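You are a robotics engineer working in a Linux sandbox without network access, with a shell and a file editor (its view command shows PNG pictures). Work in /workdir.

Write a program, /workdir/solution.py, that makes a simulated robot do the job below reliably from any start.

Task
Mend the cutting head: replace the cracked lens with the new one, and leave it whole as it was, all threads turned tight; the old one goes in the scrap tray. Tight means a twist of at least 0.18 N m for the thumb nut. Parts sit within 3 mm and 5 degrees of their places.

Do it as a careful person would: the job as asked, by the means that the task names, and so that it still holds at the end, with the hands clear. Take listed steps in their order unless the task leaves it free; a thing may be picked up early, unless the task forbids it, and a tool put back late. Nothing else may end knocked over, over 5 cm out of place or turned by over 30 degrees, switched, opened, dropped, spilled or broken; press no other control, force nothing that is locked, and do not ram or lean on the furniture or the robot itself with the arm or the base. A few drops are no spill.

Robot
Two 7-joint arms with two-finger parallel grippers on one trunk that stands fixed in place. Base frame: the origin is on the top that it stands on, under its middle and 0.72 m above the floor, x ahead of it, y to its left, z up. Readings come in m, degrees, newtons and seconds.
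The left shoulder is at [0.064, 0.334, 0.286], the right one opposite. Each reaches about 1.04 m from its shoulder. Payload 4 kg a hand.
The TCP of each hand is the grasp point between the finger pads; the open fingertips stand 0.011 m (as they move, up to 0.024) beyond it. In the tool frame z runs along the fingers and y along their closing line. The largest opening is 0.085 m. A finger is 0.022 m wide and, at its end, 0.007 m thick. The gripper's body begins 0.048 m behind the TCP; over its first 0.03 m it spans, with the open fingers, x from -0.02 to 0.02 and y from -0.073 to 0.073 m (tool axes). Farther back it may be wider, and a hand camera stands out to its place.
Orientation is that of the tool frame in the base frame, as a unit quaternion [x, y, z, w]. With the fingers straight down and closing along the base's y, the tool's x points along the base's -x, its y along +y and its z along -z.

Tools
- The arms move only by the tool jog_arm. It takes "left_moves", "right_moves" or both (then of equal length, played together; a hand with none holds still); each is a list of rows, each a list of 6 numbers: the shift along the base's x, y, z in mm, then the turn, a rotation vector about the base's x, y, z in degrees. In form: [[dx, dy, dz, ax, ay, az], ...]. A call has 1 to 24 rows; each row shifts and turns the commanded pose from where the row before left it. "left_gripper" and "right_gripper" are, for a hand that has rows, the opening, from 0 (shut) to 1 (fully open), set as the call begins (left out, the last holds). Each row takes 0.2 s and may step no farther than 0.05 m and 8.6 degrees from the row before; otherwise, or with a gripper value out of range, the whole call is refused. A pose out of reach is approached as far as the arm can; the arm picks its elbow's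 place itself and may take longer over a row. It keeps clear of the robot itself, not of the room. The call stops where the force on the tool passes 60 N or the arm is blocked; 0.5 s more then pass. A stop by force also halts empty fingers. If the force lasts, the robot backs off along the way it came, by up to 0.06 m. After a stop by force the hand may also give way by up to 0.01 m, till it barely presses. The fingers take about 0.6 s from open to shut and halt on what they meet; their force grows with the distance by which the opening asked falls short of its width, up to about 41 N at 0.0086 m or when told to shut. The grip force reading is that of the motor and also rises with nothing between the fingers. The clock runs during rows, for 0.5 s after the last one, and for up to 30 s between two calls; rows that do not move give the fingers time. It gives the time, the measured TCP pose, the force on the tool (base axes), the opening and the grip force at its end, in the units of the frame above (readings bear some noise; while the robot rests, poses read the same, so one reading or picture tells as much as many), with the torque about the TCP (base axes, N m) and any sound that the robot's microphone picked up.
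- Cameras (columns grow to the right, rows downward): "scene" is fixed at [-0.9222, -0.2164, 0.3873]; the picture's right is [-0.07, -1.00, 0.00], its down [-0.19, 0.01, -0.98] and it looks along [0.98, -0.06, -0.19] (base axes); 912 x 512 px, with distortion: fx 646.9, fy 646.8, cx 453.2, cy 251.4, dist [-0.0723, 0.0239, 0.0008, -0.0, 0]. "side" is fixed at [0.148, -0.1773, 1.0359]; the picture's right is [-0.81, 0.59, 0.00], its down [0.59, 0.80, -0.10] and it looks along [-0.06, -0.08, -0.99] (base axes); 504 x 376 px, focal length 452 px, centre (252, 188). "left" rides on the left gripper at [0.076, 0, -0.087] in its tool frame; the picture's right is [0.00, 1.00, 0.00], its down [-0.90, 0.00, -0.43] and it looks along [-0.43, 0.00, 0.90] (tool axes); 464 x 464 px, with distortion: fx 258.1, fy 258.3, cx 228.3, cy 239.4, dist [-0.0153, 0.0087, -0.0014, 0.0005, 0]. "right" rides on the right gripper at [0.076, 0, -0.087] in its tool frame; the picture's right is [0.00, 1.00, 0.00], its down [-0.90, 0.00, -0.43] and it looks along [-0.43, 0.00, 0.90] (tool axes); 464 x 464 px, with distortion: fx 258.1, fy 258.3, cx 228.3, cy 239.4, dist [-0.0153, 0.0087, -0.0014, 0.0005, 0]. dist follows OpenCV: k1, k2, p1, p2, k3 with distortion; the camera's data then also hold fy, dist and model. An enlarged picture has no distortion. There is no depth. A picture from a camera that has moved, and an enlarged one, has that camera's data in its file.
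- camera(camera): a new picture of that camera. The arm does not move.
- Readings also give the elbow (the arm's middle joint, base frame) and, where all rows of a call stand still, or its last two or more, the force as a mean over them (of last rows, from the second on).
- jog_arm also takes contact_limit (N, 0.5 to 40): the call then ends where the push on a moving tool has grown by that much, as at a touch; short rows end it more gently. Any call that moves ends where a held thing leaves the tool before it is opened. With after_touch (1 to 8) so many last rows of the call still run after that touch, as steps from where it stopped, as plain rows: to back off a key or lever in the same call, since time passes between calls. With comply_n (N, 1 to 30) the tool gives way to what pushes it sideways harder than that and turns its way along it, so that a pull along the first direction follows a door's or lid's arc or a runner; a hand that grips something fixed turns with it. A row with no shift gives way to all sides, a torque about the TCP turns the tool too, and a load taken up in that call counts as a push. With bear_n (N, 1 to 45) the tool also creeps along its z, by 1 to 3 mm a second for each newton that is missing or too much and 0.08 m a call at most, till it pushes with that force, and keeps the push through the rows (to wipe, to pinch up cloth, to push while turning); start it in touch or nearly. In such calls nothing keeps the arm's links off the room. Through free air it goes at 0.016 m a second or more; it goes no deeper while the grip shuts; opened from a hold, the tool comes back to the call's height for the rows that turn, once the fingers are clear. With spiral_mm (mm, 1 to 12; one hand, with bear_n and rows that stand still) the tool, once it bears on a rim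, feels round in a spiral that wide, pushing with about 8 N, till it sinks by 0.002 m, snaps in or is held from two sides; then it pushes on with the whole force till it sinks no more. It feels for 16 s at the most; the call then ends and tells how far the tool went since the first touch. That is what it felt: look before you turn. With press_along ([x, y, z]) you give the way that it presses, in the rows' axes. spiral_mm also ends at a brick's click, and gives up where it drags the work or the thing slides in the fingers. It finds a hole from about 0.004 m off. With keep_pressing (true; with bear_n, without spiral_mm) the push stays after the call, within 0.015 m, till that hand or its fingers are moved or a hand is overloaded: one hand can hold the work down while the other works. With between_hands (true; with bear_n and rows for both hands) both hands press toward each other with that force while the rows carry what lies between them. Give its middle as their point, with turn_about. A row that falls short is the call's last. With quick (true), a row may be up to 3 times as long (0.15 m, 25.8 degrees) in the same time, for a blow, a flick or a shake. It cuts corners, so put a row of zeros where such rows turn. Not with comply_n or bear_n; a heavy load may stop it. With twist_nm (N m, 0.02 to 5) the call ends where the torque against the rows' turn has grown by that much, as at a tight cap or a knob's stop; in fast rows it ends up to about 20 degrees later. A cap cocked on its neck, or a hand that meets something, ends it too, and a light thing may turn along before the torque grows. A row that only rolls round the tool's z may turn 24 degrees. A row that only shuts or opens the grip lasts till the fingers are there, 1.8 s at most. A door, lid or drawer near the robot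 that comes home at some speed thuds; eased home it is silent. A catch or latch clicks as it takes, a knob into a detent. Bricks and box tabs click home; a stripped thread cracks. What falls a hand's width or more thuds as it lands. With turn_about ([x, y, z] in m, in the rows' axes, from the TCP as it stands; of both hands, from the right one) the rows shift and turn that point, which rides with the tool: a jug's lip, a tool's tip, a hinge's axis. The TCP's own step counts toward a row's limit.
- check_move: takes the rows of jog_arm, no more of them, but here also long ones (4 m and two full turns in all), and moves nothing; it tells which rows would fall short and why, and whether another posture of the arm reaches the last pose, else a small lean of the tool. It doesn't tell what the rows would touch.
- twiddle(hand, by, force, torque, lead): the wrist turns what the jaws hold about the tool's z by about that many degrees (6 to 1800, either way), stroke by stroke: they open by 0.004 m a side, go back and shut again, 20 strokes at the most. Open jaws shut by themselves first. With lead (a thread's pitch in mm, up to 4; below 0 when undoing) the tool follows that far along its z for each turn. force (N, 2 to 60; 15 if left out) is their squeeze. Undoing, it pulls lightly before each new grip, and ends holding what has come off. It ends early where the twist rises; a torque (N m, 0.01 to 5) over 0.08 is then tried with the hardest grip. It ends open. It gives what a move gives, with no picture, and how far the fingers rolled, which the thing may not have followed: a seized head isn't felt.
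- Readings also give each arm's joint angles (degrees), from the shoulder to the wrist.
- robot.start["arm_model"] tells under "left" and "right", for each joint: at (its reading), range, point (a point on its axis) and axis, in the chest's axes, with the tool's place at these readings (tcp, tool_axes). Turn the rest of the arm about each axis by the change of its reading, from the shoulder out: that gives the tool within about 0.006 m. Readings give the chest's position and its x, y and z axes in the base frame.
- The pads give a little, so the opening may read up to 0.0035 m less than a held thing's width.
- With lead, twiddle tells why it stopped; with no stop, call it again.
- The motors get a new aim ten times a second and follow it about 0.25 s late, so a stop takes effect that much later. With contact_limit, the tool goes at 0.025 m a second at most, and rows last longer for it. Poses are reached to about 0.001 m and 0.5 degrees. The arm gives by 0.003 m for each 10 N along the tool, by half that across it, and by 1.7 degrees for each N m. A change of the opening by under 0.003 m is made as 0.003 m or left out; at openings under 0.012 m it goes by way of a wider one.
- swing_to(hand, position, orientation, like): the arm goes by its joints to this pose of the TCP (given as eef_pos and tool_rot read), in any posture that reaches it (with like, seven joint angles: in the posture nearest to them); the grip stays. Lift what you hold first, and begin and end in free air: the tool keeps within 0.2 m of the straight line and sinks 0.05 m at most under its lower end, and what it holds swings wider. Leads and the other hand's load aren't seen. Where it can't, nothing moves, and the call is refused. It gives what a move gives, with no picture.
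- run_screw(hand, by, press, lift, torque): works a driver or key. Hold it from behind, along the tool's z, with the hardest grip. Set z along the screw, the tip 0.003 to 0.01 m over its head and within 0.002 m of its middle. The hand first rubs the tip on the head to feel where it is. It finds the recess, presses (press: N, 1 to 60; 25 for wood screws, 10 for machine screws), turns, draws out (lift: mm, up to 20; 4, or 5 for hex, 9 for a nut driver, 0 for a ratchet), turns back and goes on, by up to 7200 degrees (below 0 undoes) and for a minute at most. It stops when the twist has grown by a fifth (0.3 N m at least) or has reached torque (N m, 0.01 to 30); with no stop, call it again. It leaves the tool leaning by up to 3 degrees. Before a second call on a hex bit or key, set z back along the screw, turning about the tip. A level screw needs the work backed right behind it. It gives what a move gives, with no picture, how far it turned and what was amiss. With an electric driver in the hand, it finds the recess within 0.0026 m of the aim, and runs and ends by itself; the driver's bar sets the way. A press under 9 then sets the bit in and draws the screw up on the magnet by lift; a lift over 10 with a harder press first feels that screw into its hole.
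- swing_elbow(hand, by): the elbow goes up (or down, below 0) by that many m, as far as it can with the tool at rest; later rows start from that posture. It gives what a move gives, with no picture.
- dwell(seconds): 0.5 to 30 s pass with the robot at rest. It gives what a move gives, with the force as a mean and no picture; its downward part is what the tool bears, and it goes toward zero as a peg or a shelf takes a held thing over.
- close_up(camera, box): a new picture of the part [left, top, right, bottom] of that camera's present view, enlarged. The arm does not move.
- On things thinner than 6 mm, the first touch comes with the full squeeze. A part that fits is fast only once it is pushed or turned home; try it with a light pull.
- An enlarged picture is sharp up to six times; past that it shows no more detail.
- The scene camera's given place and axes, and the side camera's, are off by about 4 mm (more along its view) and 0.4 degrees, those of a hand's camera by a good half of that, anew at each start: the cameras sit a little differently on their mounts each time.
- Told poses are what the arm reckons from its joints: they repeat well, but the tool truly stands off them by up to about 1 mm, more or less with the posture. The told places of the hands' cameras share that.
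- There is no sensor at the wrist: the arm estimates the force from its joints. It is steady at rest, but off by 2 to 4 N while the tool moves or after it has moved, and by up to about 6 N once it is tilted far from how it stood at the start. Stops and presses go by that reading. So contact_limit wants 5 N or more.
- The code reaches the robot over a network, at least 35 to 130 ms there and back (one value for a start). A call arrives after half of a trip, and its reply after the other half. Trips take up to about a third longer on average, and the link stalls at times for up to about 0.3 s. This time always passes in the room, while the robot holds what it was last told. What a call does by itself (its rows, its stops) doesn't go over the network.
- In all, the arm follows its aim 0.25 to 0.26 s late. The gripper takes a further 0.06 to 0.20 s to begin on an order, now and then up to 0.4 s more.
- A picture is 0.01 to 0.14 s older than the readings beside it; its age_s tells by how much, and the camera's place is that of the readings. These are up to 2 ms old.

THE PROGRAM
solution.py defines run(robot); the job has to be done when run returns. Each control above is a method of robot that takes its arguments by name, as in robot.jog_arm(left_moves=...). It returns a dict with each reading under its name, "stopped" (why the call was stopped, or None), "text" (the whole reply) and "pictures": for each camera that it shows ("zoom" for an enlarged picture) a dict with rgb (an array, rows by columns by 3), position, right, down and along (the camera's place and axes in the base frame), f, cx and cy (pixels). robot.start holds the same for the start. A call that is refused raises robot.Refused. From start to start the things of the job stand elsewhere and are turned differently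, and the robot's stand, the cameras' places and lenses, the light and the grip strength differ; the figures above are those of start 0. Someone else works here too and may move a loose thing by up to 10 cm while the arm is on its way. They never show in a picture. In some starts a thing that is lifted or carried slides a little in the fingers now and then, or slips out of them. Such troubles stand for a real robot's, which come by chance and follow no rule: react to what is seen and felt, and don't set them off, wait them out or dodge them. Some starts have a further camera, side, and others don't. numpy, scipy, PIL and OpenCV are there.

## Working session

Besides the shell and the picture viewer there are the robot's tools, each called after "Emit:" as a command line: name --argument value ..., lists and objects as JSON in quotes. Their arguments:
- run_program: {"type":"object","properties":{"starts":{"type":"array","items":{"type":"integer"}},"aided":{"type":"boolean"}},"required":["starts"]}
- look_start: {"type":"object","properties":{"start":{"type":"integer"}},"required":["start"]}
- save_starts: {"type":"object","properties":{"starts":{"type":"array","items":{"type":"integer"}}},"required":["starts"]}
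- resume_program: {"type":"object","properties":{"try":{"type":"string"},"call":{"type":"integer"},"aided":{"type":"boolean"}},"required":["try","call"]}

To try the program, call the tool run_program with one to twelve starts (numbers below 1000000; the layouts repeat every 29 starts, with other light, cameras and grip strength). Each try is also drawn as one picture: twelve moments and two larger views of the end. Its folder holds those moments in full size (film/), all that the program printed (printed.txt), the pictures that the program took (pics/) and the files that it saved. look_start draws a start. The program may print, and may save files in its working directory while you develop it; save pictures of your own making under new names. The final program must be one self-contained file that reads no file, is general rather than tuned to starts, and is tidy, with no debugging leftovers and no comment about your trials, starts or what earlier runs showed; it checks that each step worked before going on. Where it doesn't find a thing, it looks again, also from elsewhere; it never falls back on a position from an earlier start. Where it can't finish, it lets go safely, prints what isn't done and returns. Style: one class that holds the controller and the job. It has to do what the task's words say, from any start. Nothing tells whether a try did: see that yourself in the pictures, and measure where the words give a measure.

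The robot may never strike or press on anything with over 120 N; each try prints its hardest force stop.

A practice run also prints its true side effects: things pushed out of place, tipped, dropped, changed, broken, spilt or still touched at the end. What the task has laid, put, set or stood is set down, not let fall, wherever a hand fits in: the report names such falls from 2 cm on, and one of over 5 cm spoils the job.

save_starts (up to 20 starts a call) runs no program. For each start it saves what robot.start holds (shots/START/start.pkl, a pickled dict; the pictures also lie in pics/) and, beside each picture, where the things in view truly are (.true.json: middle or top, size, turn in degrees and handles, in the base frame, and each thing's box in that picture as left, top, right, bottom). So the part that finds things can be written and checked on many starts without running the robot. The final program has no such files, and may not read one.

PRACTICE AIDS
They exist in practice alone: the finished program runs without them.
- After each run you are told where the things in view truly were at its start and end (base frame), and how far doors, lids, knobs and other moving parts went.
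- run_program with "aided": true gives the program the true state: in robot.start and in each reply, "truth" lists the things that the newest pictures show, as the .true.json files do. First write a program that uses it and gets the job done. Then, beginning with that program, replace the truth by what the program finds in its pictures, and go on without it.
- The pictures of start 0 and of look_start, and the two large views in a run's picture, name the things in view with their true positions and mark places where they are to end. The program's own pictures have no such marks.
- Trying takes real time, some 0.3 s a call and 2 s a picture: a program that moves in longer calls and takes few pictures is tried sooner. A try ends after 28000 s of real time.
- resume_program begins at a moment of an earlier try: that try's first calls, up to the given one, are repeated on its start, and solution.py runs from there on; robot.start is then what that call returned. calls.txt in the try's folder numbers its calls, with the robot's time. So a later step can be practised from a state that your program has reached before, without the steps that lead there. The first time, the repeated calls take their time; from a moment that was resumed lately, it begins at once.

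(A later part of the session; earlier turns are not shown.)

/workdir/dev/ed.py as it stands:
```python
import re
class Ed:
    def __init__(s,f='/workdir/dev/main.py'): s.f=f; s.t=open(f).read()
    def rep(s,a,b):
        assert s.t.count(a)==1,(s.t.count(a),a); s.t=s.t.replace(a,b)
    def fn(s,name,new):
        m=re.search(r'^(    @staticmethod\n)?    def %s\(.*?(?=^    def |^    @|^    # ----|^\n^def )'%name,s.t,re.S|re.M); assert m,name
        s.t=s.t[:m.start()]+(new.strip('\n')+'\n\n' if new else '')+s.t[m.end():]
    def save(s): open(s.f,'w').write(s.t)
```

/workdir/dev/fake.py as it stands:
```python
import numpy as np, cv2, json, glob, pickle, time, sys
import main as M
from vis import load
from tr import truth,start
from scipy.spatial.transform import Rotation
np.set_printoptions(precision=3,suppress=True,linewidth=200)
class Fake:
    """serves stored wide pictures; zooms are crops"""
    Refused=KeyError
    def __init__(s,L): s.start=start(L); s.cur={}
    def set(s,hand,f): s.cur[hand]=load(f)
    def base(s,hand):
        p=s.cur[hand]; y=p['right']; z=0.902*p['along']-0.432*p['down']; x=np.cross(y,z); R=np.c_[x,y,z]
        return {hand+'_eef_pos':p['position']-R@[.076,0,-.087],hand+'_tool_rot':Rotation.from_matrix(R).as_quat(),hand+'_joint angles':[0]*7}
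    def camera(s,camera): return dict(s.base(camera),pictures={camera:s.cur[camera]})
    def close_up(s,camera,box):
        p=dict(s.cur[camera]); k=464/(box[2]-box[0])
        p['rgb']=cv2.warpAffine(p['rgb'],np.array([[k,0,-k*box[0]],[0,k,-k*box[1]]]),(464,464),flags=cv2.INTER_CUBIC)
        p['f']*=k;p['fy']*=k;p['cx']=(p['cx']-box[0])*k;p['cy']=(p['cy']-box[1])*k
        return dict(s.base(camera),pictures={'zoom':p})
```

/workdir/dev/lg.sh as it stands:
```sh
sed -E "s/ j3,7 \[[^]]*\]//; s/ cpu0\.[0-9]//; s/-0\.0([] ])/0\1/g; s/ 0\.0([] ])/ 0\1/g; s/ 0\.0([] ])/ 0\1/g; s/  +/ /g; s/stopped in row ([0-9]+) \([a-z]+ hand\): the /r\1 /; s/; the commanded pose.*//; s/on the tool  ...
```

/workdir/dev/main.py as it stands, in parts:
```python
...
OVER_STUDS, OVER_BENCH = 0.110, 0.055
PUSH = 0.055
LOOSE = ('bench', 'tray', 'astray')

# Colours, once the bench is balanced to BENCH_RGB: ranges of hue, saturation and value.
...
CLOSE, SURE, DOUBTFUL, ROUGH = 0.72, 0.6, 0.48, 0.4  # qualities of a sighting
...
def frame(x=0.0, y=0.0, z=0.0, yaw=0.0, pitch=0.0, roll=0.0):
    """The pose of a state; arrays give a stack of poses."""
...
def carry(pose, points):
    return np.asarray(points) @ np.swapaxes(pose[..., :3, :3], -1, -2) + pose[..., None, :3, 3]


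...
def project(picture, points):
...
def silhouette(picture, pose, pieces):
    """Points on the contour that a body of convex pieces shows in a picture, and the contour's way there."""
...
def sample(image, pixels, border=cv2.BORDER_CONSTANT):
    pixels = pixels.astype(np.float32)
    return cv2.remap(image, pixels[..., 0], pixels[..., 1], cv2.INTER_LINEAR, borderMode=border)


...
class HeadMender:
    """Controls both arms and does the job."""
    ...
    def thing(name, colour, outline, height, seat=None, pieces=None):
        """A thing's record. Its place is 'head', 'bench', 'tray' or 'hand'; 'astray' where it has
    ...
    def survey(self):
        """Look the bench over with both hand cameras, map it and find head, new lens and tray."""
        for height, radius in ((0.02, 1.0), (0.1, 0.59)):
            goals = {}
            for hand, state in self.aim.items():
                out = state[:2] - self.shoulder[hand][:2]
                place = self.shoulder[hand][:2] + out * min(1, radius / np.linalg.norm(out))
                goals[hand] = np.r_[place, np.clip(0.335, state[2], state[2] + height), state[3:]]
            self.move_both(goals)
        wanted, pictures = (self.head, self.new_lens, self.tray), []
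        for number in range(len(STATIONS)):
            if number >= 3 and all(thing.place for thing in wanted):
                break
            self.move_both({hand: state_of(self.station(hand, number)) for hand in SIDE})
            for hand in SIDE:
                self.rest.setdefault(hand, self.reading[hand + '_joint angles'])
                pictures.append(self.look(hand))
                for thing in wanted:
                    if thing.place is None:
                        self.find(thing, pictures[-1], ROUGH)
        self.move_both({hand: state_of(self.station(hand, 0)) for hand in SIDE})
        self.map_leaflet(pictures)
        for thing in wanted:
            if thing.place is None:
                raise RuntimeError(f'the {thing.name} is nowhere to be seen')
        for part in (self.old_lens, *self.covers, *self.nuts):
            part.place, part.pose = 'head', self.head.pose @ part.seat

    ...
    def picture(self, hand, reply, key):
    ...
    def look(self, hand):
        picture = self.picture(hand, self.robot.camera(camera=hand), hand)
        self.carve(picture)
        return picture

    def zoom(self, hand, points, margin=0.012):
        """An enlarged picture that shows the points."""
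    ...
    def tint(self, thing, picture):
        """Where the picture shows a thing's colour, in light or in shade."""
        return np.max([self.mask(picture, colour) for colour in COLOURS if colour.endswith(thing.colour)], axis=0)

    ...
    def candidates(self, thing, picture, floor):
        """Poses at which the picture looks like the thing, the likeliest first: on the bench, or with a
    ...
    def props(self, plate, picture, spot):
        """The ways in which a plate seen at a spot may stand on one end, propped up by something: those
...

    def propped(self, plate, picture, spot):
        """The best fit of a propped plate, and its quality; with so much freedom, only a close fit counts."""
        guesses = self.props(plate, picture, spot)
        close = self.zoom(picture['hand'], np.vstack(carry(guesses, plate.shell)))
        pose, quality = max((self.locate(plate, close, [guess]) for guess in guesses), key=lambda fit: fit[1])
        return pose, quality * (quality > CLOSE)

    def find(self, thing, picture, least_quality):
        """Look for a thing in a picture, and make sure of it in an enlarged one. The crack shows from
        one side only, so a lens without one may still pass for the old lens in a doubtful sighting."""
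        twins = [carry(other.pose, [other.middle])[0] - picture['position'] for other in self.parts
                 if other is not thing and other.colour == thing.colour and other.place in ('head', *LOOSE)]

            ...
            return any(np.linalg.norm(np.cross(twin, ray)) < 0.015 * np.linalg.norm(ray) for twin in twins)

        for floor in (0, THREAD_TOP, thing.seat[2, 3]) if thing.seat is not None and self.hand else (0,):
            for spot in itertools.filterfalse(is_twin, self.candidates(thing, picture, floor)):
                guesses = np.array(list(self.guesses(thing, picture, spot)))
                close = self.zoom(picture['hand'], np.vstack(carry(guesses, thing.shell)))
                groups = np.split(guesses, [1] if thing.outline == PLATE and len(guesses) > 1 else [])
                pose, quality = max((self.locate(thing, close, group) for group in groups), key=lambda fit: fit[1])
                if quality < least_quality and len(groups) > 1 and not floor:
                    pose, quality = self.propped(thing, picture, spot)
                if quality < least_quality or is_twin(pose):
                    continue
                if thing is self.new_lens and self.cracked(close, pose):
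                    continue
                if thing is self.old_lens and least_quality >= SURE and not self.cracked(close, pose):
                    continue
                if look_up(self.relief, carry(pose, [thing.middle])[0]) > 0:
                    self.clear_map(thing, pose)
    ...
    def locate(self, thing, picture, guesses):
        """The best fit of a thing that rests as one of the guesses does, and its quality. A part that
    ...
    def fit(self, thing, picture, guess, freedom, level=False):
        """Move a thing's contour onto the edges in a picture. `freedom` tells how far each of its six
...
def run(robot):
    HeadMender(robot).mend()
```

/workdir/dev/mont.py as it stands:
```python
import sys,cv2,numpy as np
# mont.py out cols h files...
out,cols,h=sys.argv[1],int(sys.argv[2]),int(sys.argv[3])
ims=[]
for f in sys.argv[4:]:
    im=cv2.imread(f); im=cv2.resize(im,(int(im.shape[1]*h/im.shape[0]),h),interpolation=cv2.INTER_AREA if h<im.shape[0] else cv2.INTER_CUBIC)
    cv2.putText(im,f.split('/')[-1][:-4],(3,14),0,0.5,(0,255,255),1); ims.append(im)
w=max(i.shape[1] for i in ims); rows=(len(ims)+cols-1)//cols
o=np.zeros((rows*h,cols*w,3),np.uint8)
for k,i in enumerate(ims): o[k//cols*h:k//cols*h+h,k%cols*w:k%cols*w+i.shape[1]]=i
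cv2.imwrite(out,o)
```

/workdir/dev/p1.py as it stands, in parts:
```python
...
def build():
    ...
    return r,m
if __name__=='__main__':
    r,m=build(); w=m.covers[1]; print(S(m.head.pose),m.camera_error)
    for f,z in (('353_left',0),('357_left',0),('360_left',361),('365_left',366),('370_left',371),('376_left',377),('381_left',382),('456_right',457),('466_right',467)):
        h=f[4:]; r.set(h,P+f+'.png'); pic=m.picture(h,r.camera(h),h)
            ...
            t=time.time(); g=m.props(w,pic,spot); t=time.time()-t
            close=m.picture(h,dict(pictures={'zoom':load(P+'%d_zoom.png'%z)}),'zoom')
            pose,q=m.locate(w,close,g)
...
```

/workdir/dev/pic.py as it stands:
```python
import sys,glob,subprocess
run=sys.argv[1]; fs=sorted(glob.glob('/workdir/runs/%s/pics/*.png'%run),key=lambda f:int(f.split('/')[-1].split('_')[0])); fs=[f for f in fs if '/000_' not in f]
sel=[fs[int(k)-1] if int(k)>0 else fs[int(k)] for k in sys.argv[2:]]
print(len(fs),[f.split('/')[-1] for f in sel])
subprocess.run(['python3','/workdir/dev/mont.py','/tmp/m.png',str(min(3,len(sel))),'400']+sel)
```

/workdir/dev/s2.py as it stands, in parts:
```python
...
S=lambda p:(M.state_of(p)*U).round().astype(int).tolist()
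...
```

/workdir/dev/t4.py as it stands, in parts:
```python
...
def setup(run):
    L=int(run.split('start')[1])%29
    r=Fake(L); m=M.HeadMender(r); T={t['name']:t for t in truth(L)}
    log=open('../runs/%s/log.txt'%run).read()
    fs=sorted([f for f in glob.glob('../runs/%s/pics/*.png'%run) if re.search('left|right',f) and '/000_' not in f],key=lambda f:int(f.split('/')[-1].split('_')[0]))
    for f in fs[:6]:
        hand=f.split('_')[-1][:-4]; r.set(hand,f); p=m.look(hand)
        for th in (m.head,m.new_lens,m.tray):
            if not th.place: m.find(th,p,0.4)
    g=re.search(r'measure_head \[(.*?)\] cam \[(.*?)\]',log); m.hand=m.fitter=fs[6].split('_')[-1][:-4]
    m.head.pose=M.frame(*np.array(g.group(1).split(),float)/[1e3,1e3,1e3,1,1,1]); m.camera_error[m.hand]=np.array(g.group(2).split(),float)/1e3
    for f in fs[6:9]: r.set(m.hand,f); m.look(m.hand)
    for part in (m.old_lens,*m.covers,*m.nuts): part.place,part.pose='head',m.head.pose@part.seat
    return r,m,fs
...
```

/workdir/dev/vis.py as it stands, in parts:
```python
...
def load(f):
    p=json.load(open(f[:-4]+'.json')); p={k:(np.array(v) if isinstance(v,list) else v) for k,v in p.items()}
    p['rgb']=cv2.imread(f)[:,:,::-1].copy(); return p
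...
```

```bash
cd /workdir; cp dev/main_045.py solution.py; sh dev/lg.sh runs/046_start50018/log.txt | cut -c1-150 | head -60
```

```text
#1 400s l grip<release [176.2 -276.5 136.3 -45.0 0.4 -0.2] F [-0.1 0.8 1.1] T-0.22 w44.6 e55 
 > locate p3 window cell [177.4 -275.6 45.6 -45.0 0 0] q0.00 
 > locate p5 window cell [31.6 -291.2 0 135.2 0 0] q0.12 
 > locate p5 window cell [45.6 -288.8 18.1 125.4 0 90.0] q0.15 
 > locate p6 window cell [102.4 -309.4 26.8 171.7 59.5 23.7] q0.00 
 > locate p6 window cell [97.2 -297.6 41.7 171.4 59.6 -28.6] q0.45 
 > locate p6 window cell [100.7 -302.8 46.4 65.4 77.0 42.1] q0.43 
#7 405s l follow<travel [176.6 -275.7 200.4 -3.8 0.1 0.1] F [0.9 0.8 0.5] T0.11 w44.6 e57 
#10 409s l follow<travel [176.8 -235.4 200.4 -79.3 -0.2 -0.1] F [-0.3 1.7 1.3] T-0.03 w44.6 e60 
 > locate p9 window cell [95.1 -324.2 15.0 113.1 0 0] q0.11 
 > locate p9 window cell [104.5 -328.3 33.1 126.2 0 90.0] q0.09 
 > locate p10 window cell [112.7 -300.8 47.6 41.1 66.0 9.0] q0.43 
 > locate p10 window cell [117.2 -298.8 49.1 46.5 73.2 13.4] q0.82 
 > locate p10 window cell [113.6 -300.9 51.1 41.2 66.6 8.7] q0.41 
 > search window cell cpu5.7
#15 416s l follow<travel [133.2 -292.4 150.3 37.2 43.4 5.1] F [-0.9 2.0 0.8] T0.04 w44.6 e56 
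 > approach window cell -> bench via bench grasp [-38.0 0 29.9 0 -30.0 0]
 > locate p11 window cell [116.3 -299.9 49.1 48.3 73.2 13.4] q0.61 
#17 417s l glide<align [131.9 -292.1 148.8 39.1 43.4 5.5] F [-0.3 0.7 0.9] T-0.04 w44.6 e56 
#18 418s l glide<align [133.0 -292.4 148.9 39.1 43.4 5.5] F [-0.5 0.5 0.4] T-0.07 w44.6 e56 
#19 419s l glide<align [132.9 -292.4 148.9 39.1 43.4 5.5] F [-0.5 0.6 0.5] T-0.06 w44.6 e56 
#20 422s l lower<pick [132.4 -292.2 93.5 38.8 43.6 4.9] F [-0.4 1.1 0] T0.17 w44.6 e53 
#21 424s l grip<take_hold [132.4 -292.1 93.4 38.7 43.6 4.8] F [-0.4 1.0 0.2] T0.14 w36.0 e53 
#22 426s l rise<pick [132.7 -292.2 148.7 38.7 43.6 4.8] F [0.6 2.5 -0.9] T-0.04 w36.0 e56 
 > pick window cell True
#24 431s l follow<travel [204.6 -114.7 112.0 -25.2 -12.2 1.3] F [2.1 1.9 0.5] T-0.01 w36.0 e64 
#25 433s l follow<travel [221.1 -72.8 84.2 -45.4 -29.7 0.4] F [2.5 1.7 -0.7] T0.07 w36.0 e64 
#26 434s l glide<align [223.3 -73.1 85.3 -44.9 -29.8 -0.3] F [2.6 2.5 -1.1] T-0.11 w36.0 e64 
#27 436s l lower<set_down [223.4 -73.4 28.2 -45.1 -30.1 0.1] F [2.4 1.9 2.1] T-0.07 w36.0 e59 
#28 438s l grip<release [223.1 -73.2 27.0 -44.4 -30.2 0] F [2.2 2.9 0] T-0.10 w43.9 e59 
#29 440s l rise<leave [222.9 -73.6 84.6 -44.5 -30.1 -0.1] F [1.6 2.8 0.6] T-0.18 w43.9 e64 
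 > locate p12 window cell [249.4 -99.3 0 -44.1 0 0] q1.00 
 > put window cell bench now bench
#32 442s l follow<travel [177.2 -275.4 136.1 -45.2 0 0.1] F [1.5 1.9 1.8] T-0.11 w43.9 e56 
 > approach spacer plate -> bench via bench grasp [0.0 0 26.5 0 0 0]
#33 443s l glide<align [177.0 -276.5 136.3 -45.0 -0.3 0] F [0.6 1.7 1.1] T0.03 w43.9 e56 
#34 444s l glide<align [177.6 -276.0 136.4 -45.0 -0.3 0] F [0.7 1.7 1.2] T0.00 w43.9 e56 
#35 445s l glide<align [176.3 -275.8 136.6 -45.1 0.2 0.2] F [0.5 1.7 1.0] T0.00 w43.9 e55 
#36 448s l lower<pick [176.3 -275.9 73.7 -45.1 0.2 0.3] F [0.9 1.3 1.0] T0.13 w43.9 e53 
#37 449s l grip<take_hold [176.5 -275.8 73.9 -44.6 0.5 -0.1] F [0.4 1.9 2.9] T0.07 w35.6 e53 
#38 452s l rise<pick [176.7 -275.9 136.8 -44.6 0.5 -0.1] F [1.0 1.6 0.1] T0.01 w35.6 e56 
 > pick spacer plate True
#40 454s l follow<travel [124.3 -149.6 80.9 -75.0 0 -0.2] F [0.8 1.4 0.2] T0.11 w35.6 e61 
#41 455s l glide<align [125.7 -149.6 81.6 -75.0 0 -0.2] F [0.6 1.3 -0.2] T0.11 w35.6 e61 
#42 456s l glide<align [124.9 -150.9 81.5 -75.0 0 0.3] F [0.8 1.2 -0.5] T0.09 w35.6 e61 
#43 457s l glide<align [124.5 -149.7 80.9 -75.0 0 0.3] F [1.4 1.3 -0.7] T0.05 w35.6 e61 
#44 460s l lower<set_down [124.9 -150.2 26.7 -75.0 -0.1 -0.2] F [0.2 1.0 3.8] T0.05 w35.6 e59 
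#45 461s l grip<release [125.3 -149.6 24.7 -75.0 -0.1 -0.2] F [0.1 1.7 0.8] T0.04 w44.6 e58 
#46 463s l rise<leave [125.2 -149.5 81.6 -75.0 -0.3 -0.2] F [0.5 1.4 -0.1] T-0.11 w44.6 e61 
 > locate p13 spacer plate [125.1 -150.8 0 -75.2 0 0] q1.00 
 > put spacer plate bench now bench
#48 check(first_short<travel) 14 rows: left hand would fall short: row 14 (row 14: the arm would meet the robot's body; short by 0.003 m and 0 degrees
 > travel FAILED [175.7 -274.8 137.6 -45.0 -6.0 0]
#50 468s l follow<travel [178.4 -276.3 137.0 -225.0 -6.1 0] F [0.4 2.9 0.6] T0.09 w44.6 e49 
 > approach cracked lens -> tray via tray grasp [-1.7 0 27.6 0 -6.0 0]
#51 469s l glide<align [178.8 -277.3 138.2 -224.9 -6.1 0] F [0.7 1.6 1.2] T0.02 w44.6 e49 
#52 470s l glide<align [177.8 -277.7 138.1 -224.9 -6.1 0] F [0.8 1.7 1.1] T0.08 w44.6 e49 
#53 471s l glide<align [178.6 -276.3 137.0 -224.9 -6.1 0] F [0.6 1.6 0.8] T0.07 w44.6 e49 
#54 474s l lower<pick [178.2 -276.9 63.4 -224.9 -6.1 0] F [0.7 0.5 2.0] T-0.06 w44.6 e46 
#55 476s l grip<take_hold [178.1 -276.9 63.4 -225.4 -6.0 0] F [0.9 0.9 2.3] T-0.02 w35.6 e46 
```

```bash
cd /workdir/dev; cat > p5.py <<'E'
from s2 import *
from multiprocessing import Pool
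def one(run):
    cv2.setNumThreads(1)
    r=Fake(int(run.split('start')[1])%29); m=M.HeadMender(r); out=[]; n=0; top=0
    fs=[f for f in sorted(glob.glob(run+'/pics/*.png'),key=lambda f:int(f.split('/')[-1].split('_')[0])) if '/000_' not in f and 'zoom' not in f]
    H=lambda f:'left' if 'left' in f else 'right'
    for f in fs[:6]:
        r.set(H(f),f); p=m.look(H(f))
        for th in (m.head,m.new_lens,m.tray):
            if th.place is None: m.find(th,p,M.ROUGH)
    if not m.head.place: return run,'no head',0,0
    m.hand='left'; M.CLOSE=0
    for f in fs[:6]+fs[9:21]:
        r.set(H(f),f); p=m.picture(H(f),r.camera(H(f)),H(f))
        for th in (m.old_lens,*m.covers):
            for spot in m.candidates(th,p,0):
                pose,q=m.propped(th,p,spot); n+=1
                if pose[2,2]<.97:
                    top=max(top,q)
                    if q>.64: out.append((f.split('/')[-1],th.name,S(pose@M.frame(*th.middle)),round(float(q),2)))
    return run[-10:],out,n,round(float(top),2)
if __name__=='__main__':
    runs=[x for x in sorted(glob.glob('../runs/037_*')+glob.glob('../runs/045_*')) if '50018' not in x]
    for x in Pool(6).imap(one,runs): print(*x)
E
OMP_NUM_THREADS=1 timeout 570 python3 p5.py 2>&1 | cut -c1-330
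```

```text
(no output)
```

```bash
cd /workdir/dev; nproc; free -g | head -2; pkill -f p5.py; cat > p6.py <<'E'
from p5 import *
t=time.time(); print(*one(sys.argv[1]),'%.0fs'%(time.time()-t),flush=True)
E
OMP_NUM_THREADS=1 timeout 400 python3 p6.py ../runs/045_start50013 2>&1 | cut -c1-400
```

```text
2
               total        used        free      shared  buff/cache   available
Mem:               3           0           3           0           0           3
start50013 [('006_right.png', 'spacer plate', [241, -449, 81, -153, 62, 7], 0.68), ('013_right.png', 'cracked lens', [321, -119, 53, 137, 61, 83], 0.71), ('013_right.png', 'spacer plate', [259, -445, 39, -95, 62, 2], 0.72), ('017_right.png', 'spacer plate', [271, -421, 73, 142, 70, 21], 0.79), ('461_right.png', 'spacer plate', [243, -367, 78, -89, 67, -30], 0.92), ('539_left.png', 'spacer plate', 
```

```bash
cd /workdir/dev; cat > e_.py <<'E'
from ed import Ed
e=Ed()
e.fn('propped','''    def propped(self, plate, picture, spot):
        """The best fit of a propped plate, and its quality. With so much freedom, it counts only if it is
        close, has its foot on the bench, and the plate's colour fills its silhouette and ends there."""
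        guesses = self.props(plate, picture, spot)
        close = self.zoom(picture['hand'], np.vstack(carry(guesses, plate.shell)))
        pose, quality = max((self.locate(plate, close, [guess]) for guess in guesses), key=lambda fit: fit[1])
        out = silhouette(close, pose, plate.pieces[:1])[0] - plate.middle
        flanks = carry(pose, plate.middle + np.multiply.outer((0.9, 1.2), out))
        within, without = sample(self.tint(plate, close), project(close, flanks)).mean(1)
        stands = carry(pose, plate.shell)[:, 2].min() < 0.012
        return pose, quality * (quality > CLOSE and stands and within > 0.8 and without < 0.3)
''')
e.rep("""                if quality < least_quality and len(groups) > 1 and not floor:
""","""                fallen_plate = len(groups) > 1 and not floor and np.hypot(*(spot - thing.pose)[:2, 3]) < TUMBLE
                if quality < least_quality and fallen_plate:
""")
e.rep("""PUSH = 0.055
""","""PUSH = 0.055
TUMBLE = 0.15  # so near to where it fell, a plate may come to stand on end
""")
e.save()
E
python3 e_.py; sed -i 's/if q>.64/if q>.55/; s/fs\[:6\]+fs\[9:21\]/fs[1:6:2]+fs[6:13]/' p5.py; cat > p7.py <<'E'
from p1 import *
r,m=build(); w=m.covers[1]
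for f,z in (('360_left',361),('365_left',366),('370_left',371),('376_left',377),('381_left',382),('466_right',467)):
    h=f[4:]; r.set(h,P+f+'.png'); pic=m.picture(h,r.camera(h),h); w.place=None; w.pose=m.head.pose@M.frame(z=.11)
    m.zoom=lambda h,p:m.picture(h,dict(pictures={'zoom':load(P+'%d_zoom.png'%z)}),'zoom')
    print(f,m.find(w,pic,M.SURE),S(w.pose@M.frame(*w.middle)))
E
python3 p7.py; export OMP_NUM_THREADS=1; ls -d ../runs/045_* ../runs/037_* | grep -v 50018 | timeout 540 xargs -P2 -n1 python3 p6.py > /tmp/fp.txt 2>&1; cut -c1-300 /tmp/fp.txt
```

```text
360_left True [122, -295, 51, 48, 73, 16]
365_left True [122, -296, 51, 48, 73, 17]
370_left False [177, -276, 116, -45, 0, 0]
376_left True [122, -295, 50, 48, 73, 19]
381_left True [122, -296, 51, 47, 74, 14]
466_right True [124, -299, 54, 48, 73, 17]
start50001 [] 86 0.29 118s
start50000 [] 114 0.54 153s
start50002 [] 76 0.0 115s
start50003 [('013_right.png', 'cracked lens', [213, -136, 31, 65, 23, -1], 0.57)] 76 0.57 114s
start50004 [('013_right.png', 'cracked lens', [412, -92, 28, -127, 31, 5], 0.56)] 86 0.56 126s
start50005 [('035_left.png', 'spacer plate', [194, 162, 50, 95, 58, -4], 0.65)] 93 0.65 135s
start50006 [] 75 0.43 111s
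start50007 [] 85 0.0 117s
```

```bash
cd /workdir/dev; pkill -f p6.py; cat > e_.py <<'E'
from ed import Ed
e=Ed()
e.fn('propped','''    def propped(self, plate, picture, spot):
        """The best fit of a propped plate, and its quality. With so much freedom, it counts only if it is
        close, has its foot on the bench, and the plate's colour fills its silhouette and ends there."""
        guesses = self.props(plate, picture, spot)
        close = self.zoom(picture['hand'], np.vstack(carry(guesses, plate.shell)))
        pose, quality = max((self.locate(plate, close, [guess]) for guess in guesses), key=lambda fit: fit[1])
        if quality < CLOSE or carry(pose, plate.shell)[:, 2].min() > 0.012:
            return pose, 0
        out = silhouette(close, pose, plate.pieces[:1])[0] - plate.middle
        flanks = carry(pose, plate.middle + np.multiply.outer((0.9, 1.2), out))
        within, without = sample(self.tint(plate, close), project(close, flanks)).mean(1)
        return pose, quality * (within > 0.8 and without < 0.3)
''')
e.save()
E
python3 e_.py; sed -i "s/is nowhere to be seen/could not be found/" main.py; python3 p7.py; awk 'length>120' main.py | wc -l; python3 -m pyflakes main.py 2>&1 | head -3; cp main.py main_047.py; cp main.py ../solution.py; wc -l ../solution.py
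```

```text
360_left True [122, -295, 51, 48, 73, 16]
365_left True [122, -296, 51, 48, 73, 17]
370_left False [177, -276, 116, -45, 0, 0]
376_left True [122, -295, 50, 48, 73, 19]
381_left True [122, -296, 51, 47, 74, 14]
466_right True [124, -299, 54, 48, 73, 17]
0
python3.13: No module named pyflakes
1616 ../solution.py
```

Emit:
run_program --starts '[50024,50025,50026,50027,50028,50029,50030,50031,50032,50033,50034,50035]'

```text
start 50024: the program ran to its end; ended at 890 s after 691 calls; force stops 0; side effects: none; picture: runs/047_start50024/film.png
truly, at the start (base frame, m): new lens middle [0.339, 0.228, 0.006], turned 4.0 degrees; spacer plate middle [0.22, 0.37, 0.053], turned 90.0 degrees; window cell middle [0.22, 0.37, 0.064], turned 90.0 degrees; nozzle block middle [0.22, 0.37, 0.086], turned 90.0 degrees; thumb nut middle [0.22, 0.336, 0.101], turned 90.0 degrees; thumb nut middle [0.22, 0.404, 0.101], turned 90.0 degrees; cracked lens middle [0.22, 0.37, 0.042], turned 90.0 degrees; scrap top [0.106, 0.533, 0.004], turned 62.0 degrees; red lead middle [0.32, -0.118, 0.003]; purple lead middle [0.24, -0.118, 0.003]; red plug middle [0.341, -0.226, 0.006], turned 180.0 degrees; red plug middle [0.299, -0.226, 0.006], turned 180.0 degrees; blue lead middle [0.16, -0.118, 0.003]; scrap tray middle [0.106, 0.533, 0.015], turned 62.0 degrees; purple plug middle [0.261, -0.229, 0.006], turned 180.0 degrees
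truly, at the end (base frame, m): new lens middle [0.22, 0.371, 0.042], turned 90.0 degrees; spacer plate middle [0.22, 0.37, 0.053], turned 90.0 degrees; window cell middle [0.22, 0.37, 0.064], turned 90.0 degrees; nozzle block middle [0.22, 0.37, 0.087], turned 90.0 degrees; thumb nut middle [0.313, 0.312, 0.018], turned 116.0 degrees; thumb nut middle [0.158, 0.374, 0.018], turned 89.0 degrees; cracked lens middle [0.111, 0.546, 0.01], turned 92.0 degrees; scrap top [0.106, 0.533, 0.004], turned 62.0 degrees; leaflet middle [-0.127, 0.356, 0.133], turned 89.0 degrees; red plug middle [0.341, -0.226, 0.006], turned 180.0 degrees; red plug middle [0.299, -0.226, 0.006], turned 180.0 degrees; purple plug middle [0.261, -0.229, 0.006], turned 180.0 degrees; purple plug middle [0.219, -0.229, 0.006], turned 180.0 degrees; red lead middle [0.32, -0.118, 0.003]; blue plug middle [0.181, -0.228, 0.007], turned 180.0 degrees; purple lead middle [0.24, -0.118, 0.003]
The window cell has slipped out of the fingers.
The cracked lens has slipped out of the fingers.
The first thumb nut has slipped out of the fingers.
Stopped: the first thumb nut would not go to the head.
Not done: the first thumb nut is not on the head; the second thumb nut is not on the head; the first thumb nut is not tight; the second thumb nut is not tight.

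start 50025: the program ran to its end; ended at 988 s after 760 calls; force stops 0; side effects: none; picture: runs/047_start50025/film.png
truly, at the start (base frame, m): new lens middle [0.023, -0.177, 0.006], turned 125.0 degrees; spacer plate middle [0.177, -0.276, 0.053], turned -45.0 degrees; window cell middle [0.177, -0.276, 0.064], turned -45.0 degrees; nozzle block middle [0.177, -0.276, 0.086], turned -45.0 degrees; thumb nut middle [0.153, -0.252, 0.101], turned -45.0 degrees; thumb nut middle [0.201, -0.3, 0.101], turned -45.0 degrees; cracked lens middle [0.177, -0.276, 0.042], turned -45.0 degrees; scrap top [0.308, -0.414, 0.004], turned -81.0 degrees; leaflet middle [0.275, 0.002, 0.133], turned -38.0 degrees; scrap tray middle [0.308, -0.414, 0.015], turned -81.0 degrees
truly, at the end (base frame, m): new lens middle [0.176, -0.276, 0.042], turned 135.0 degrees; spacer plate middle [0.177, -0.275, 0.053], turned -45.0 degrees; window cell middle [0.176, -0.276, 0.064], turned -45.0 degrees; nozzle block middle [0.177, -0.276, 0.086], turned -45.0 degrees; thumb nut middle [0.153, -0.252, 0.101], turned -93.0 degrees; thumb nut middle [0.201, -0.3, 0.101], turned -137.0 degrees; cracked lens middle [0.31, -0.414, 0.01], turned -81.0 degrees; scrap top [0.308, -0.414, 0.004], turned -81.0 degrees; leaflet middle [0.275, 0.002, 0.133], turned -38.0 degrees
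The first thumb nut is turned down with 0.24 N m.
The second thumb nut is turned down with 0.24 N m.
The cutting head is mended.

start 50026: the program ran to its end; ended at 1035 s after 810 calls; force stops 0; side effects: none; picture: runs/047_start50026/film.png
truly, at the start (base frame, m): new lens middle [0.344, 0.281, 0.006], turned -144.0 degrees; spacer plate middle [0.22, 0.37, 0.053], turned 90.0 degrees; window cell middle [0.22, 0.37, 0.064], turned 90.0 degrees; nozzle block middle [0.22, 0.37, 0.086], turned 90.0 degrees; thumb nut middle [0.22, 0.336, 0.101], turned 90.0 degrees; thumb nut middle [0.22, 0.404, 0.101], turned 90.0 degrees; cracked lens middle [0.22, 0.37, 0.042], turned 90.0 degrees; scrap top [0.172, 0.508, 0.004], turned 115.0 degrees; red lead middle [0.32, -0.118, 0.003]; purple lead middle [0.24, -0.118, 0.003]; blue lead middle [0.16, -0.118, 0.003]; red plug middle [0.341, -0.226, 0.006], turned 180.0 degrees; red plug middle [0.299, -0.226, 0.006], turned 180.0 degrees; purple plug middle [0.261, -0.229, 0.006], turned 180.0 degrees; purple plug middle [0.219, -0.229, 0.006], turned 180.0 degrees; blue plug middle [0.181, -0.228, 0.007], turned 180.0 degrees
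truly, at the end (base frame, m): new lens middle [0.22, 0.37, 0.042], turned 90.0 degrees; spacer plate middle [0.219, 0.37, 0.053], turned 90.0 degrees; window cell middle [0.219, 0.37, 0.064], turned 90.0 degrees; nozzle block middle [0.22, 0.371, 0.086], turned 90.0 degrees; thumb nut middle [0.22, 0.336, 0.101], turned 122.0 degrees; thumb nut middle [0.22, 0.404, 0.101], turned 69.0 degrees; cracked lens middle [0.172, 0.509, 0.01], turned 85.0 degrees; scrap top [0.172, 0.508, 0.004], turned 115.0 degrees; leaflet middle [-0.145, 0.445, 0.133], turned 94.0 degrees; red plug middle [0.341, -0.226, 0.006], turned 180.0 degrees; red plug middle [0.299, -0.226, 0.006], turned 180.0 degrees; purple plug middle [0.261, -0.229, 0.006], turned 180.0 degrees; purple plug middle [0.219, -0.229, 0.006], turned 180.0 degrees; red lead middle [0.32, -0.118, 0.003]; blue plug middle [0.181, -0.228, 0.007], turned 180.0 degrees; purple lead middle [0.24, -0.118, 0.003]
The first thumb nut is turned down with 0.26 N m.
The second thumb nut is turned down with 0.24 N m.
The cutting head is mended.

start 50027: the program ran to its end; ended at 907 s after 746 calls; force stops 0; side effects: none; picture: runs/047_start50027/film.png
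truly, at the start (base frame, m): new lens middle [0.092, -0.187, 0.006], turned -124.0 degrees; spacer plate middle [0.177, -0.276, 0.053], turned -45.0 degrees; window cell middle [0.177, -0.276, 0.064], turned -45.0 degrees; nozzle block middle [0.177, -0.276, 0.086], turned -45.0 degrees; thumb nut middle [0.153, -0.252, 0.101], turned -45.0 degrees; thumb nut middle [0.201, -0.3, 0.101], turned -45.0 degrees; cracked lens middle [0.177, -0.276, 0.042], turned -45.0 degrees; scrap top [0.31, -0.364, 0.004], turned -78.0 degrees; leaflet middle [0.348, -0.026, 0.133], turned -28.0 degrees; scrap tray middle [0.31, -0.364, 0.015], turned -78.0 degrees
truly, at the end (base frame, m): new lens middle [0.177, -0.276, 0.042], turned -45.0 degrees; spacer plate middle [0.177, -0.276, 0.053], turned -45.0 degrees; window cell middle [0.177, -0.276, 0.064], turned -45.0 degrees; nozzle block middle [0.177, -0.276, 0.086], turned -45.0 degrees; thumb nut middle [0.153, -0.252, 0.101], turned -90.0 degrees; thumb nut middle [0.201, -0.3, 0.101], turned -140.0 degrees; cracked lens middle [0.311, -0.364, 0.01], turned -78.0 degrees; scrap top [0.31, -0.364, 0.004], turned -78.0 degrees; leaflet middle [0.348, -0.026, 0.133], turned -28.0 degrees
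The first thumb nut is turned down with 0.24 N m.
The second thumb nut is turned down with 0.25 N m.
The cutting head is mended.

start 50028: the program ran to its end; ended at 952 s after 757 calls; force stops 0; side effects: none; picture: runs/047_start50028/film.png
truly, at the start (base frame, m): new lens middle [0.218, -0.094, 0.006], turned -64.0 degrees; spacer plate middle [0.177, -0.276, 0.053], turned -45.0 degrees; window cell middle [0.177, -0.276, 0.064], turned -45.0 degrees; nozzle block middle [0.177, -0.276, 0.086], turned -45.0 degrees; thumb nut middle [0.153, -0.252, 0.101], turned -45.0 degrees; thumb nut middle [0.201, -0.3, 0.101], turned -45.0 degrees; cracked lens middle [0.177, -0.276, 0.042], turned -45.0 degrees; scrap top [0.32, -0.275, 0.004], turned -56.0 degrees; leaflet middle [0.447, -0.071, 0.133], turned -48.0 degrees
truly, at the end (base frame, m): new lens middle [0.177, -0.276, 0.042], turned -45.0 degrees; spacer plate middle [0.177, -0.275, 0.053], turned -45.0 degrees; window cell middle [0.177, -0.276, 0.064], turned -45.0 degrees; nozzle block middle [0.177, -0.276, 0.086], turned -45.0 degrees; thumb nut middle [0.153, -0.252, 0.101], turned -94.0 degrees; thumb nut middle [0.201, -0.3, 0.101], turned 158.0 degrees; cracked lens middle [0.319, -0.275, 0.01], turned -56.0 degrees; scrap top [0.32, -0.275, 0.004], turned -56.0 degrees
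The first thumb nut is turned down with 0.25 N m.
The second thumb nut is turned down with 0.25 N m.
The cutting head is mended.

start 50029: the program ran to its end; ended at 807 s after 552 calls; force stops 0; side effects: none; picture: runs/047_start50029/film.png
truly, at the start (base frame, m): new lens middle [0.204, -0.013, 0.006], turned 124.0 degrees; spacer plate middle [0.22, 0.27, 0.053], turned 90.0 degrees; window cell middle [0.22, 0.27, 0.064], turned 90.0 degrees; nozzle block middle [0.22, 0.27, 0.086], turned 90.0 degrees; thumb nut middle [0.22, 0.236, 0.101], turned 90.0 degrees; thumb nut middle [0.22, 0.304, 0.101], turned 90.0 degrees; cracked lens middle [0.22, 0.27, 0.042], turned 90.0 degrees; scrap top [0.206, 0.442, 0.004], turned 123.0 degrees; scrap tray middle [0.206, 0.442, 0.015], turned 123.0 degrees; red lead middle [0.32, -0.218, 0.003]; purple lead middle [0.24, -0.218, 0.003]; blue lead middle [0.16, -0.218, 0.003]
truly, at the end (base frame, m): new lens middle [0.22, 0.27, 0.042], turned 90.0 degrees; spacer plate middle [0.22, 0.271, 0.053], turned 90.0 degrees; window cell middle [0.22, 0.27, 0.064], turned 90.0 degrees; nozzle block middle [0.22, 0.27, 0.086], turned 90.0 degrees; thumb nut middle [0.22, 0.236, 0.101], turned 122.0 degrees; thumb nut middle [0.22, 0.304, 0.101], turned 109.0 degrees; cracked lens middle [0.215, 0.431, 0.01], turned 93.0 degrees; scrap top [0.206, 0.442, 0.004], turned 123.0 degrees; red lead middle [0.32, -0.218, 0.003]; red plug middle [0.341, -0.326, 0.006], turned 180.0 degrees; red plug middle [0.299, -0.326, 0.006], turned 180.0 degrees; purple lead middle [0.24, -0.218, 0.003]; purple plug middle [0.261, -0.329, 0.006], turned 180.0 degrees; purple plug middle [0.219, -0.329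, 0.006], turned 180.0 degrees; blue plug middle [0.181, -0.328, 0.007], turned 180.0 degrees; blue lead middle [0.16, -0.218, 0.003]
The first thumb nut is turned down with 0.25 N m.
The second thumb nut is turned down with 0.24 N m.
The cutting head is mended.

start 50030: the program ran to its end; ended at 816 s after 601 calls; force stops 0; side effects: none; picture: runs/047_start50030/film.png
truly, at the start (base frame, m): new lens middle [0.297, 0.155, 0.006], turned 37.0 degrees; spacer plate middle [0.22, 0.22, 0.053], turned 90.0 degrees; window cell middle [0.22, 0.22, 0.064], turned 90.0 degrees; nozzle block middle [0.22, 0.22, 0.086], turned 90.0 degrees; thumb nut middle [0.22, 0.186, 0.101], turned 90.0 degrees; thumb nut middle [0.22, 0.254, 0.101], turned 90.0 degrees; cracked lens middle [0.22, 0.22, 0.042], turned 90.0 degrees; scrap top [0.264, 0.433, 0.004], turned 107.0 degrees; scrap tray middle [0.264, 0.433, 0.015], turned 107.0 degrees
truly, at the end (base frame, m): new lens middle [0.22, 0.22, 0.042], turned 90.0 degrees; spacer plate middle [0.22, 0.221, 0.053], turned 90.0 degrees; window cell middle [0.22, 0.22, 0.064], turned 90.0 degrees; nozzle block middle [0.22, 0.22, 0.086], turned 90.0 degrees; thumb nut middle [0.22, 0.186, 0.101], turned 108.0 degrees; thumb nut middle [0.22, 0.254, 0.101], turned 118.0 degrees; cracked lens middle [0.268, 0.422, 0.01], turned 77.0 degrees; scrap top [0.264, 0.433, 0.004], turned 107.0 degrees; red lead middle [0.32, -0.268, 0.003]; purple lead middle [0.24, -0.268, 0.003]; red plug middle [0.341, -0.376, 0.006], turned 180.0 degrees; red plug middle [0.299, -0.376, 0.006], turned 180.0 degrees; purple plug middle [0.261, -0.379, 0.006], turned 180.0 degrees; purple plug middle [0.219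, -0.379, 0.006], turned 180.0 degrees; blue lead middle [0.16, -0.268, 0.003]; blue plug middle [0.181, -0.378, 0.007], turned 180.0 degrees
The first thumb nut is turned down with 0.23 N m.
The second thumb nut is turned down with 0.24 N m.
The cutting head is mended.

start 50031: the program ran to its end; ended at 964 s after 763 calls; force stops 0; side effects: none; picture: runs/047_start50031/film.png
truly, at the start (base frame, m): new lens middle [0.114, -0.146, 0.006], turned 104.0 degrees; spacer plate middle [0.177, -0.276, 0.053], turned -45.0 degrees; window cell middle [0.177, -0.276, 0.064], turned -45.0 degrees; nozzle block middle [0.177, -0.276, 0.086], turned -45.0 degrees; thumb nut middle [0.153, -0.252, 0.101], turned -45.0 degrees; thumb nut middle [0.201, -0.3, 0.101], turned -45.0 degrees; cracked lens middle [0.177, -0.276, 0.042], turned -45.0 degrees; scrap top [0.326, -0.474, 0.004], turned -28.0 degrees; leaflet middle [0.455, -0.17, 0.133], turned -41.0 degrees; scrap tray middle [0.326, -0.474, 0.015], turned -28.0 degrees
truly, at the end (base frame, m): new lens middle [0.177, -0.276, 0.042], turned 135.0 degrees; spacer plate middle [0.177, -0.276, 0.053], turned -45.0 degrees; window cell middle [0.177, -0.276, 0.064], turned -45.0 degrees; nozzle block middle [0.177, -0.276, 0.086], turned -45.0 degrees; thumb nut middle [0.153, -0.252, 0.101], turned -91.0 degrees; thumb nut middle [0.201, -0.3, 0.101], turned -136.0 degrees; cracked lens middle [0.327, -0.473, 0.01], turned 121.0 degrees; scrap top [0.326, -0.474, 0.004], turned -28.0 degrees
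The first thumb nut is turned down with 0.24 N m.
The second thumb nut is turned down with 0.24 N m.
The cutting head is mended.

start 50032: the program ran to its end; ended at 936 s after 748 calls; force stops 0; side effects: none; picture: runs/047_start50032/film.png
truly, at the start (base frame, m): new lens middle [0.211, -0.135, 0.006], turned 60.0 degrees; spacer plate middle [0.177, -0.276, 0.053], turned -45.0 degrees; window cell middle [0.177, -0.276, 0.064], turned -45.0 degrees; nozzle block middle [0.177, -0.276, 0.086], turned -45.0 degrees; thumb nut middle [0.153, -0.252, 0.101], turned -45.0 degrees; thumb nut middle [0.201, -0.3, 0.101], turned -45.0 degrees; cracked lens middle [0.177, -0.276, 0.042], turned -45.0 degrees; scrap top [0.218, -0.452, 0.004], turned -55.0 degrees; leaflet middle [0.398, 0.015, 0.133], turned -44.0 degrees; scrap tray middle [0.218, -0.452, 0.015], turned -55.0 degrees
truly, at the end (base frame, m): new lens middle [0.177, -0.276, 0.042], turned 135.0 degrees; spacer plate middle [0.177, -0.276, 0.053], turned -45.0 degrees; window cell middle [0.177, -0.276, 0.064], turned -45.0 degrees; nozzle block middle [0.177, -0.276, 0.086], turned -45.0 degrees; thumb nut middle [0.153, -0.252, 0.101], turned -117.0 degrees; thumb nut middle [0.201, -0.3, 0.101], turned -142.0 degrees; cracked lens middle [0.213, -0.444, 0.01], turned 95.0 degrees; scrap top [0.218, -0.452, 0.004], turned -55.0 degrees; leaflet middle [0.398, 0.015, 0.133], turned -44.0 degrees
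The first thumb nut is turned down with 0.25 N m.
The second thumb nut is turned down with 0.24 N m.
The cutting head is mended.

start 50033: the program ran to its end; ended at 798 s after 565 calls; force stops 0; side effects: none; picture: runs/047_start50033/film.png
truly, at the start (base frame, m): new lens middle [0.413, -0.087, 0.006], turned 49.0 degrees; spacer plate middle [0.42, 0.07, 0.053], turned 90.0 degrees; window cell middle [0.42, 0.07, 0.064], turned 90.0 degrees; nozzle block middle [0.42, 0.07, 0.086], turned 90.0 degrees; thumb nut middle [0.42, 0.036, 0.101], turned 90.0 degrees; thumb nut middle [0.42, 0.104, 0.101], turned 90.0 degrees; cracked lens middle [0.42, 0.07, 0.042], turned 90.0 degrees; scrap top [0.453, 0.275, 0.004], turned 57.0 degrees; scrap tray middle [0.453, 0.275, 0.015], turned 57.0 degrees; leaflet middle [0.172, 0.025, 0.133], turned 87.0 degrees
truly, at the end (base frame, m): new lens middle [0.42, 0.07, 0.042], turned 90.0 degrees; spacer plate middle [0.42, 0.069, 0.053], turned 90.0 degrees; window cell middle [0.42, 0.07, 0.064], turned 90.0 degrees; nozzle block middle [0.42, 0.069, 0.086], turned 90.0 degrees; thumb nut middle [0.42, 0.036, 0.101], turned 91.0 degrees; thumb nut middle [0.42, 0.104, 0.101], turned 123.0 degrees; cracked lens middle [0.452, 0.275, 0.01], turned -123.0 degrees; scrap top [0.453, 0.275, 0.004], turned 57.0 degrees; scrap tray middle [0.453, 0.275, 0.015], turned 57.0 degrees; leaflet middle [0.172, 0.025, 0.133], turned 87.0 degrees
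The first thumb nut is turned down with 0.25 N m.
The second thumb nut is turned down with 0.24 N m.
The cutting head is mended.

start 50034: the program ran to its end; ended at 805 s after 571 calls; force stops 0; side effects: none; picture: runs/047_start50034/film.png
truly, at the start (base frame, m): new lens middle [0.272, -0.165, 0.006], turned -143.0 degrees; spacer plate middle [0.22, 0.07, 0.053], turned 90.0 degrees; window cell middle [0.22, 0.07, 0.064], turned 90.0 degrees; nozzle block middle [0.22, 0.07, 0.086], turned 90.0 degrees; thumb nut middle [0.22, 0.036, 0.101], turned 90.0 degrees; thumb nut middle [0.22, 0.104, 0.101], turned 90.0 degrees; cracked lens middle [0.22, 0.07, 0.042], turned 90.0 degrees; scrap top [0.21, 0.263, 0.004], turned 101.0 degrees; scrap tray middle [0.21, 0.263, 0.015], turned 101.0 degrees
truly, at the end (base frame, m): new lens middle [0.221, 0.07, 0.042], turned -90.0 degrees; spacer plate middle [0.22, 0.071, 0.053], turned 90.0 degrees; window cell middle [0.22, 0.07, 0.064], turned 90.0 degrees; nozzle block middle [0.22, 0.071, 0.086], turned 90.0 degrees; thumb nut middle [0.22, 0.036, 0.101], turned 98.0 degrees; thumb nut middle [0.22, 0.104, 0.101], turned 107.0 degrees; cracked lens middle [0.206, 0.276, 0.01], turned -49.0 degrees; scrap top [0.21, 0.263, 0.004], turned 101.0 degrees; scrap tray middle [0.21, 0.263, 0.015], turned 101.0 degrees; blue plug middle [0.139, -0.528, 0.007], turned 180.0 degrees; blue plug middle [0.181, -0.528, 0.007], turned 180.0 degrees
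The spacer plate has slipped out of the fingers.
The first thumb nut is turned down with 0.24 N m.
The second thumb nut is turned down with 0.24 N m.
The cutting head is mended.

start 50035: the program ran to its end; ended at 980 s after 754 calls; force stops 0; side effects: none; picture: runs/047_start50035/film.png
truly, at the start (base frame, m): new lens middle [0.1, -0.208, 0.006], turned 58.0 degrees; spacer plate middle [0.177, -0.276, 0.053], turned -45.0 degrees; window cell middle [0.177, -0.276, 0.064], turned -45.0 degrees; nozzle block middle [0.177, -0.276, 0.086], turned -45.0 degrees; thumb nut middle [0.153, -0.252, 0.101], turned -45.0 degrees; thumb nut middle [0.201, -0.3, 0.101], turned -45.0 degrees; cracked lens middle [0.177, -0.276, 0.042], turned -45.0 degrees; scrap top [0.408, -0.381, 0.004], turned -28.0 degrees; leaflet middle [0.334, -0.039, 0.133], turned -46.0 degrees; scrap tray middle [0.408, -0.381, 0.015], turned -28.0 degrees
truly, at the end (base frame, m): new lens middle [0.177, -0.275, 0.042], turned -45.0 degrees; spacer plate middle [0.177, -0.276, 0.053], turned -45.0 degrees; window cell middle [0.177, -0.276, 0.064], turned -45.0 degrees; nozzle block middle [0.177, -0.276, 0.086], turned -45.0 degrees; thumb nut middle [0.153, -0.252, 0.101], turned -88.0 degrees; thumb nut middle [0.201, -0.3, 0.101], turned -136.0 degrees; cracked lens middle [0.396, -0.373, 0.01], turned -58.0 degrees; scrap top [0.408, -0.381, 0.004], turned -28.0 degrees; leaflet middle [0.334, -0.039, 0.133], turned -46.0 degrees
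The nozzle block has slipped out of the fingers.
The first thumb nut is turned down with 0.25 N m.
The second thumb nut is turned down with 0.24 N m.
The cutting head is mended.
```

```bash
cd /workdir; mkdir -p keep/047_start50024; cp -r runs/047_start50024/pics keep/047_start50024/im; ls runs/047_start50024/pics | grep png | sort -n | sed 's/.png//; s/_zoom/z/; s/_left/l/; s/_right/r/' | tr '\n' ' '; echo; awk '$1>440{c=($4=="jog_arm")?"j":($4=="check_move")?"c":($4=="close_up")?"Z":($4=="camera")?" "$1"C":($4=="swing_to")?"S":"e"; printf "%s",c}' runs/047_start50024/calls.txt; python3 dev/pic.py 047_start50024 -4 -2 -1
```

```text
000l 000r 000_scene 000_side 005l 006z 007z 008z 009r 012l 013r 015l 016r 025r 026z 029r 030z 034r 035z 255z 258z 261z 276z 367z 384z 398r 399z 417z 426z 439z 446z 456z 463z 466z 467z 476z 477z 486z 493z 505z 508z 514z 523z 526z 534z 544z 547z 555z 563z 566z 569z 578z 594z 595z 596r 597z 601z 612r 615r 616z 619r 620z 640r 641z 644r 645z 673r 674z 678r 679z 698r 699z 702r 703z 736r 737z 740r 741z 
jjjcjZjjjjjjjjjjZcjZjjjcjZjjjjjjjjZcjZjjjjcjZjjjjjjjjjZcjZjjjjjcjZjjjjjjZcjZcjZjjjjjjcjZjjjjjcjjcjjjjjZZ 545CZcjeZjjjjjjecjj 561Ccj 564CZcj 568CZjcccccccccjjjjjjcj 588CZcj 592CZjcccccccccccccccccccjjjjjcj 621CZcj 625CZjcccccccccjjjjjjcj 645CZcj 649CZjcccccccccccccccccccccccjjjjjcj 682CZcj 686CZjjcj74 ['736_right.png', '740_right.png', '741_zoom.png']
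```

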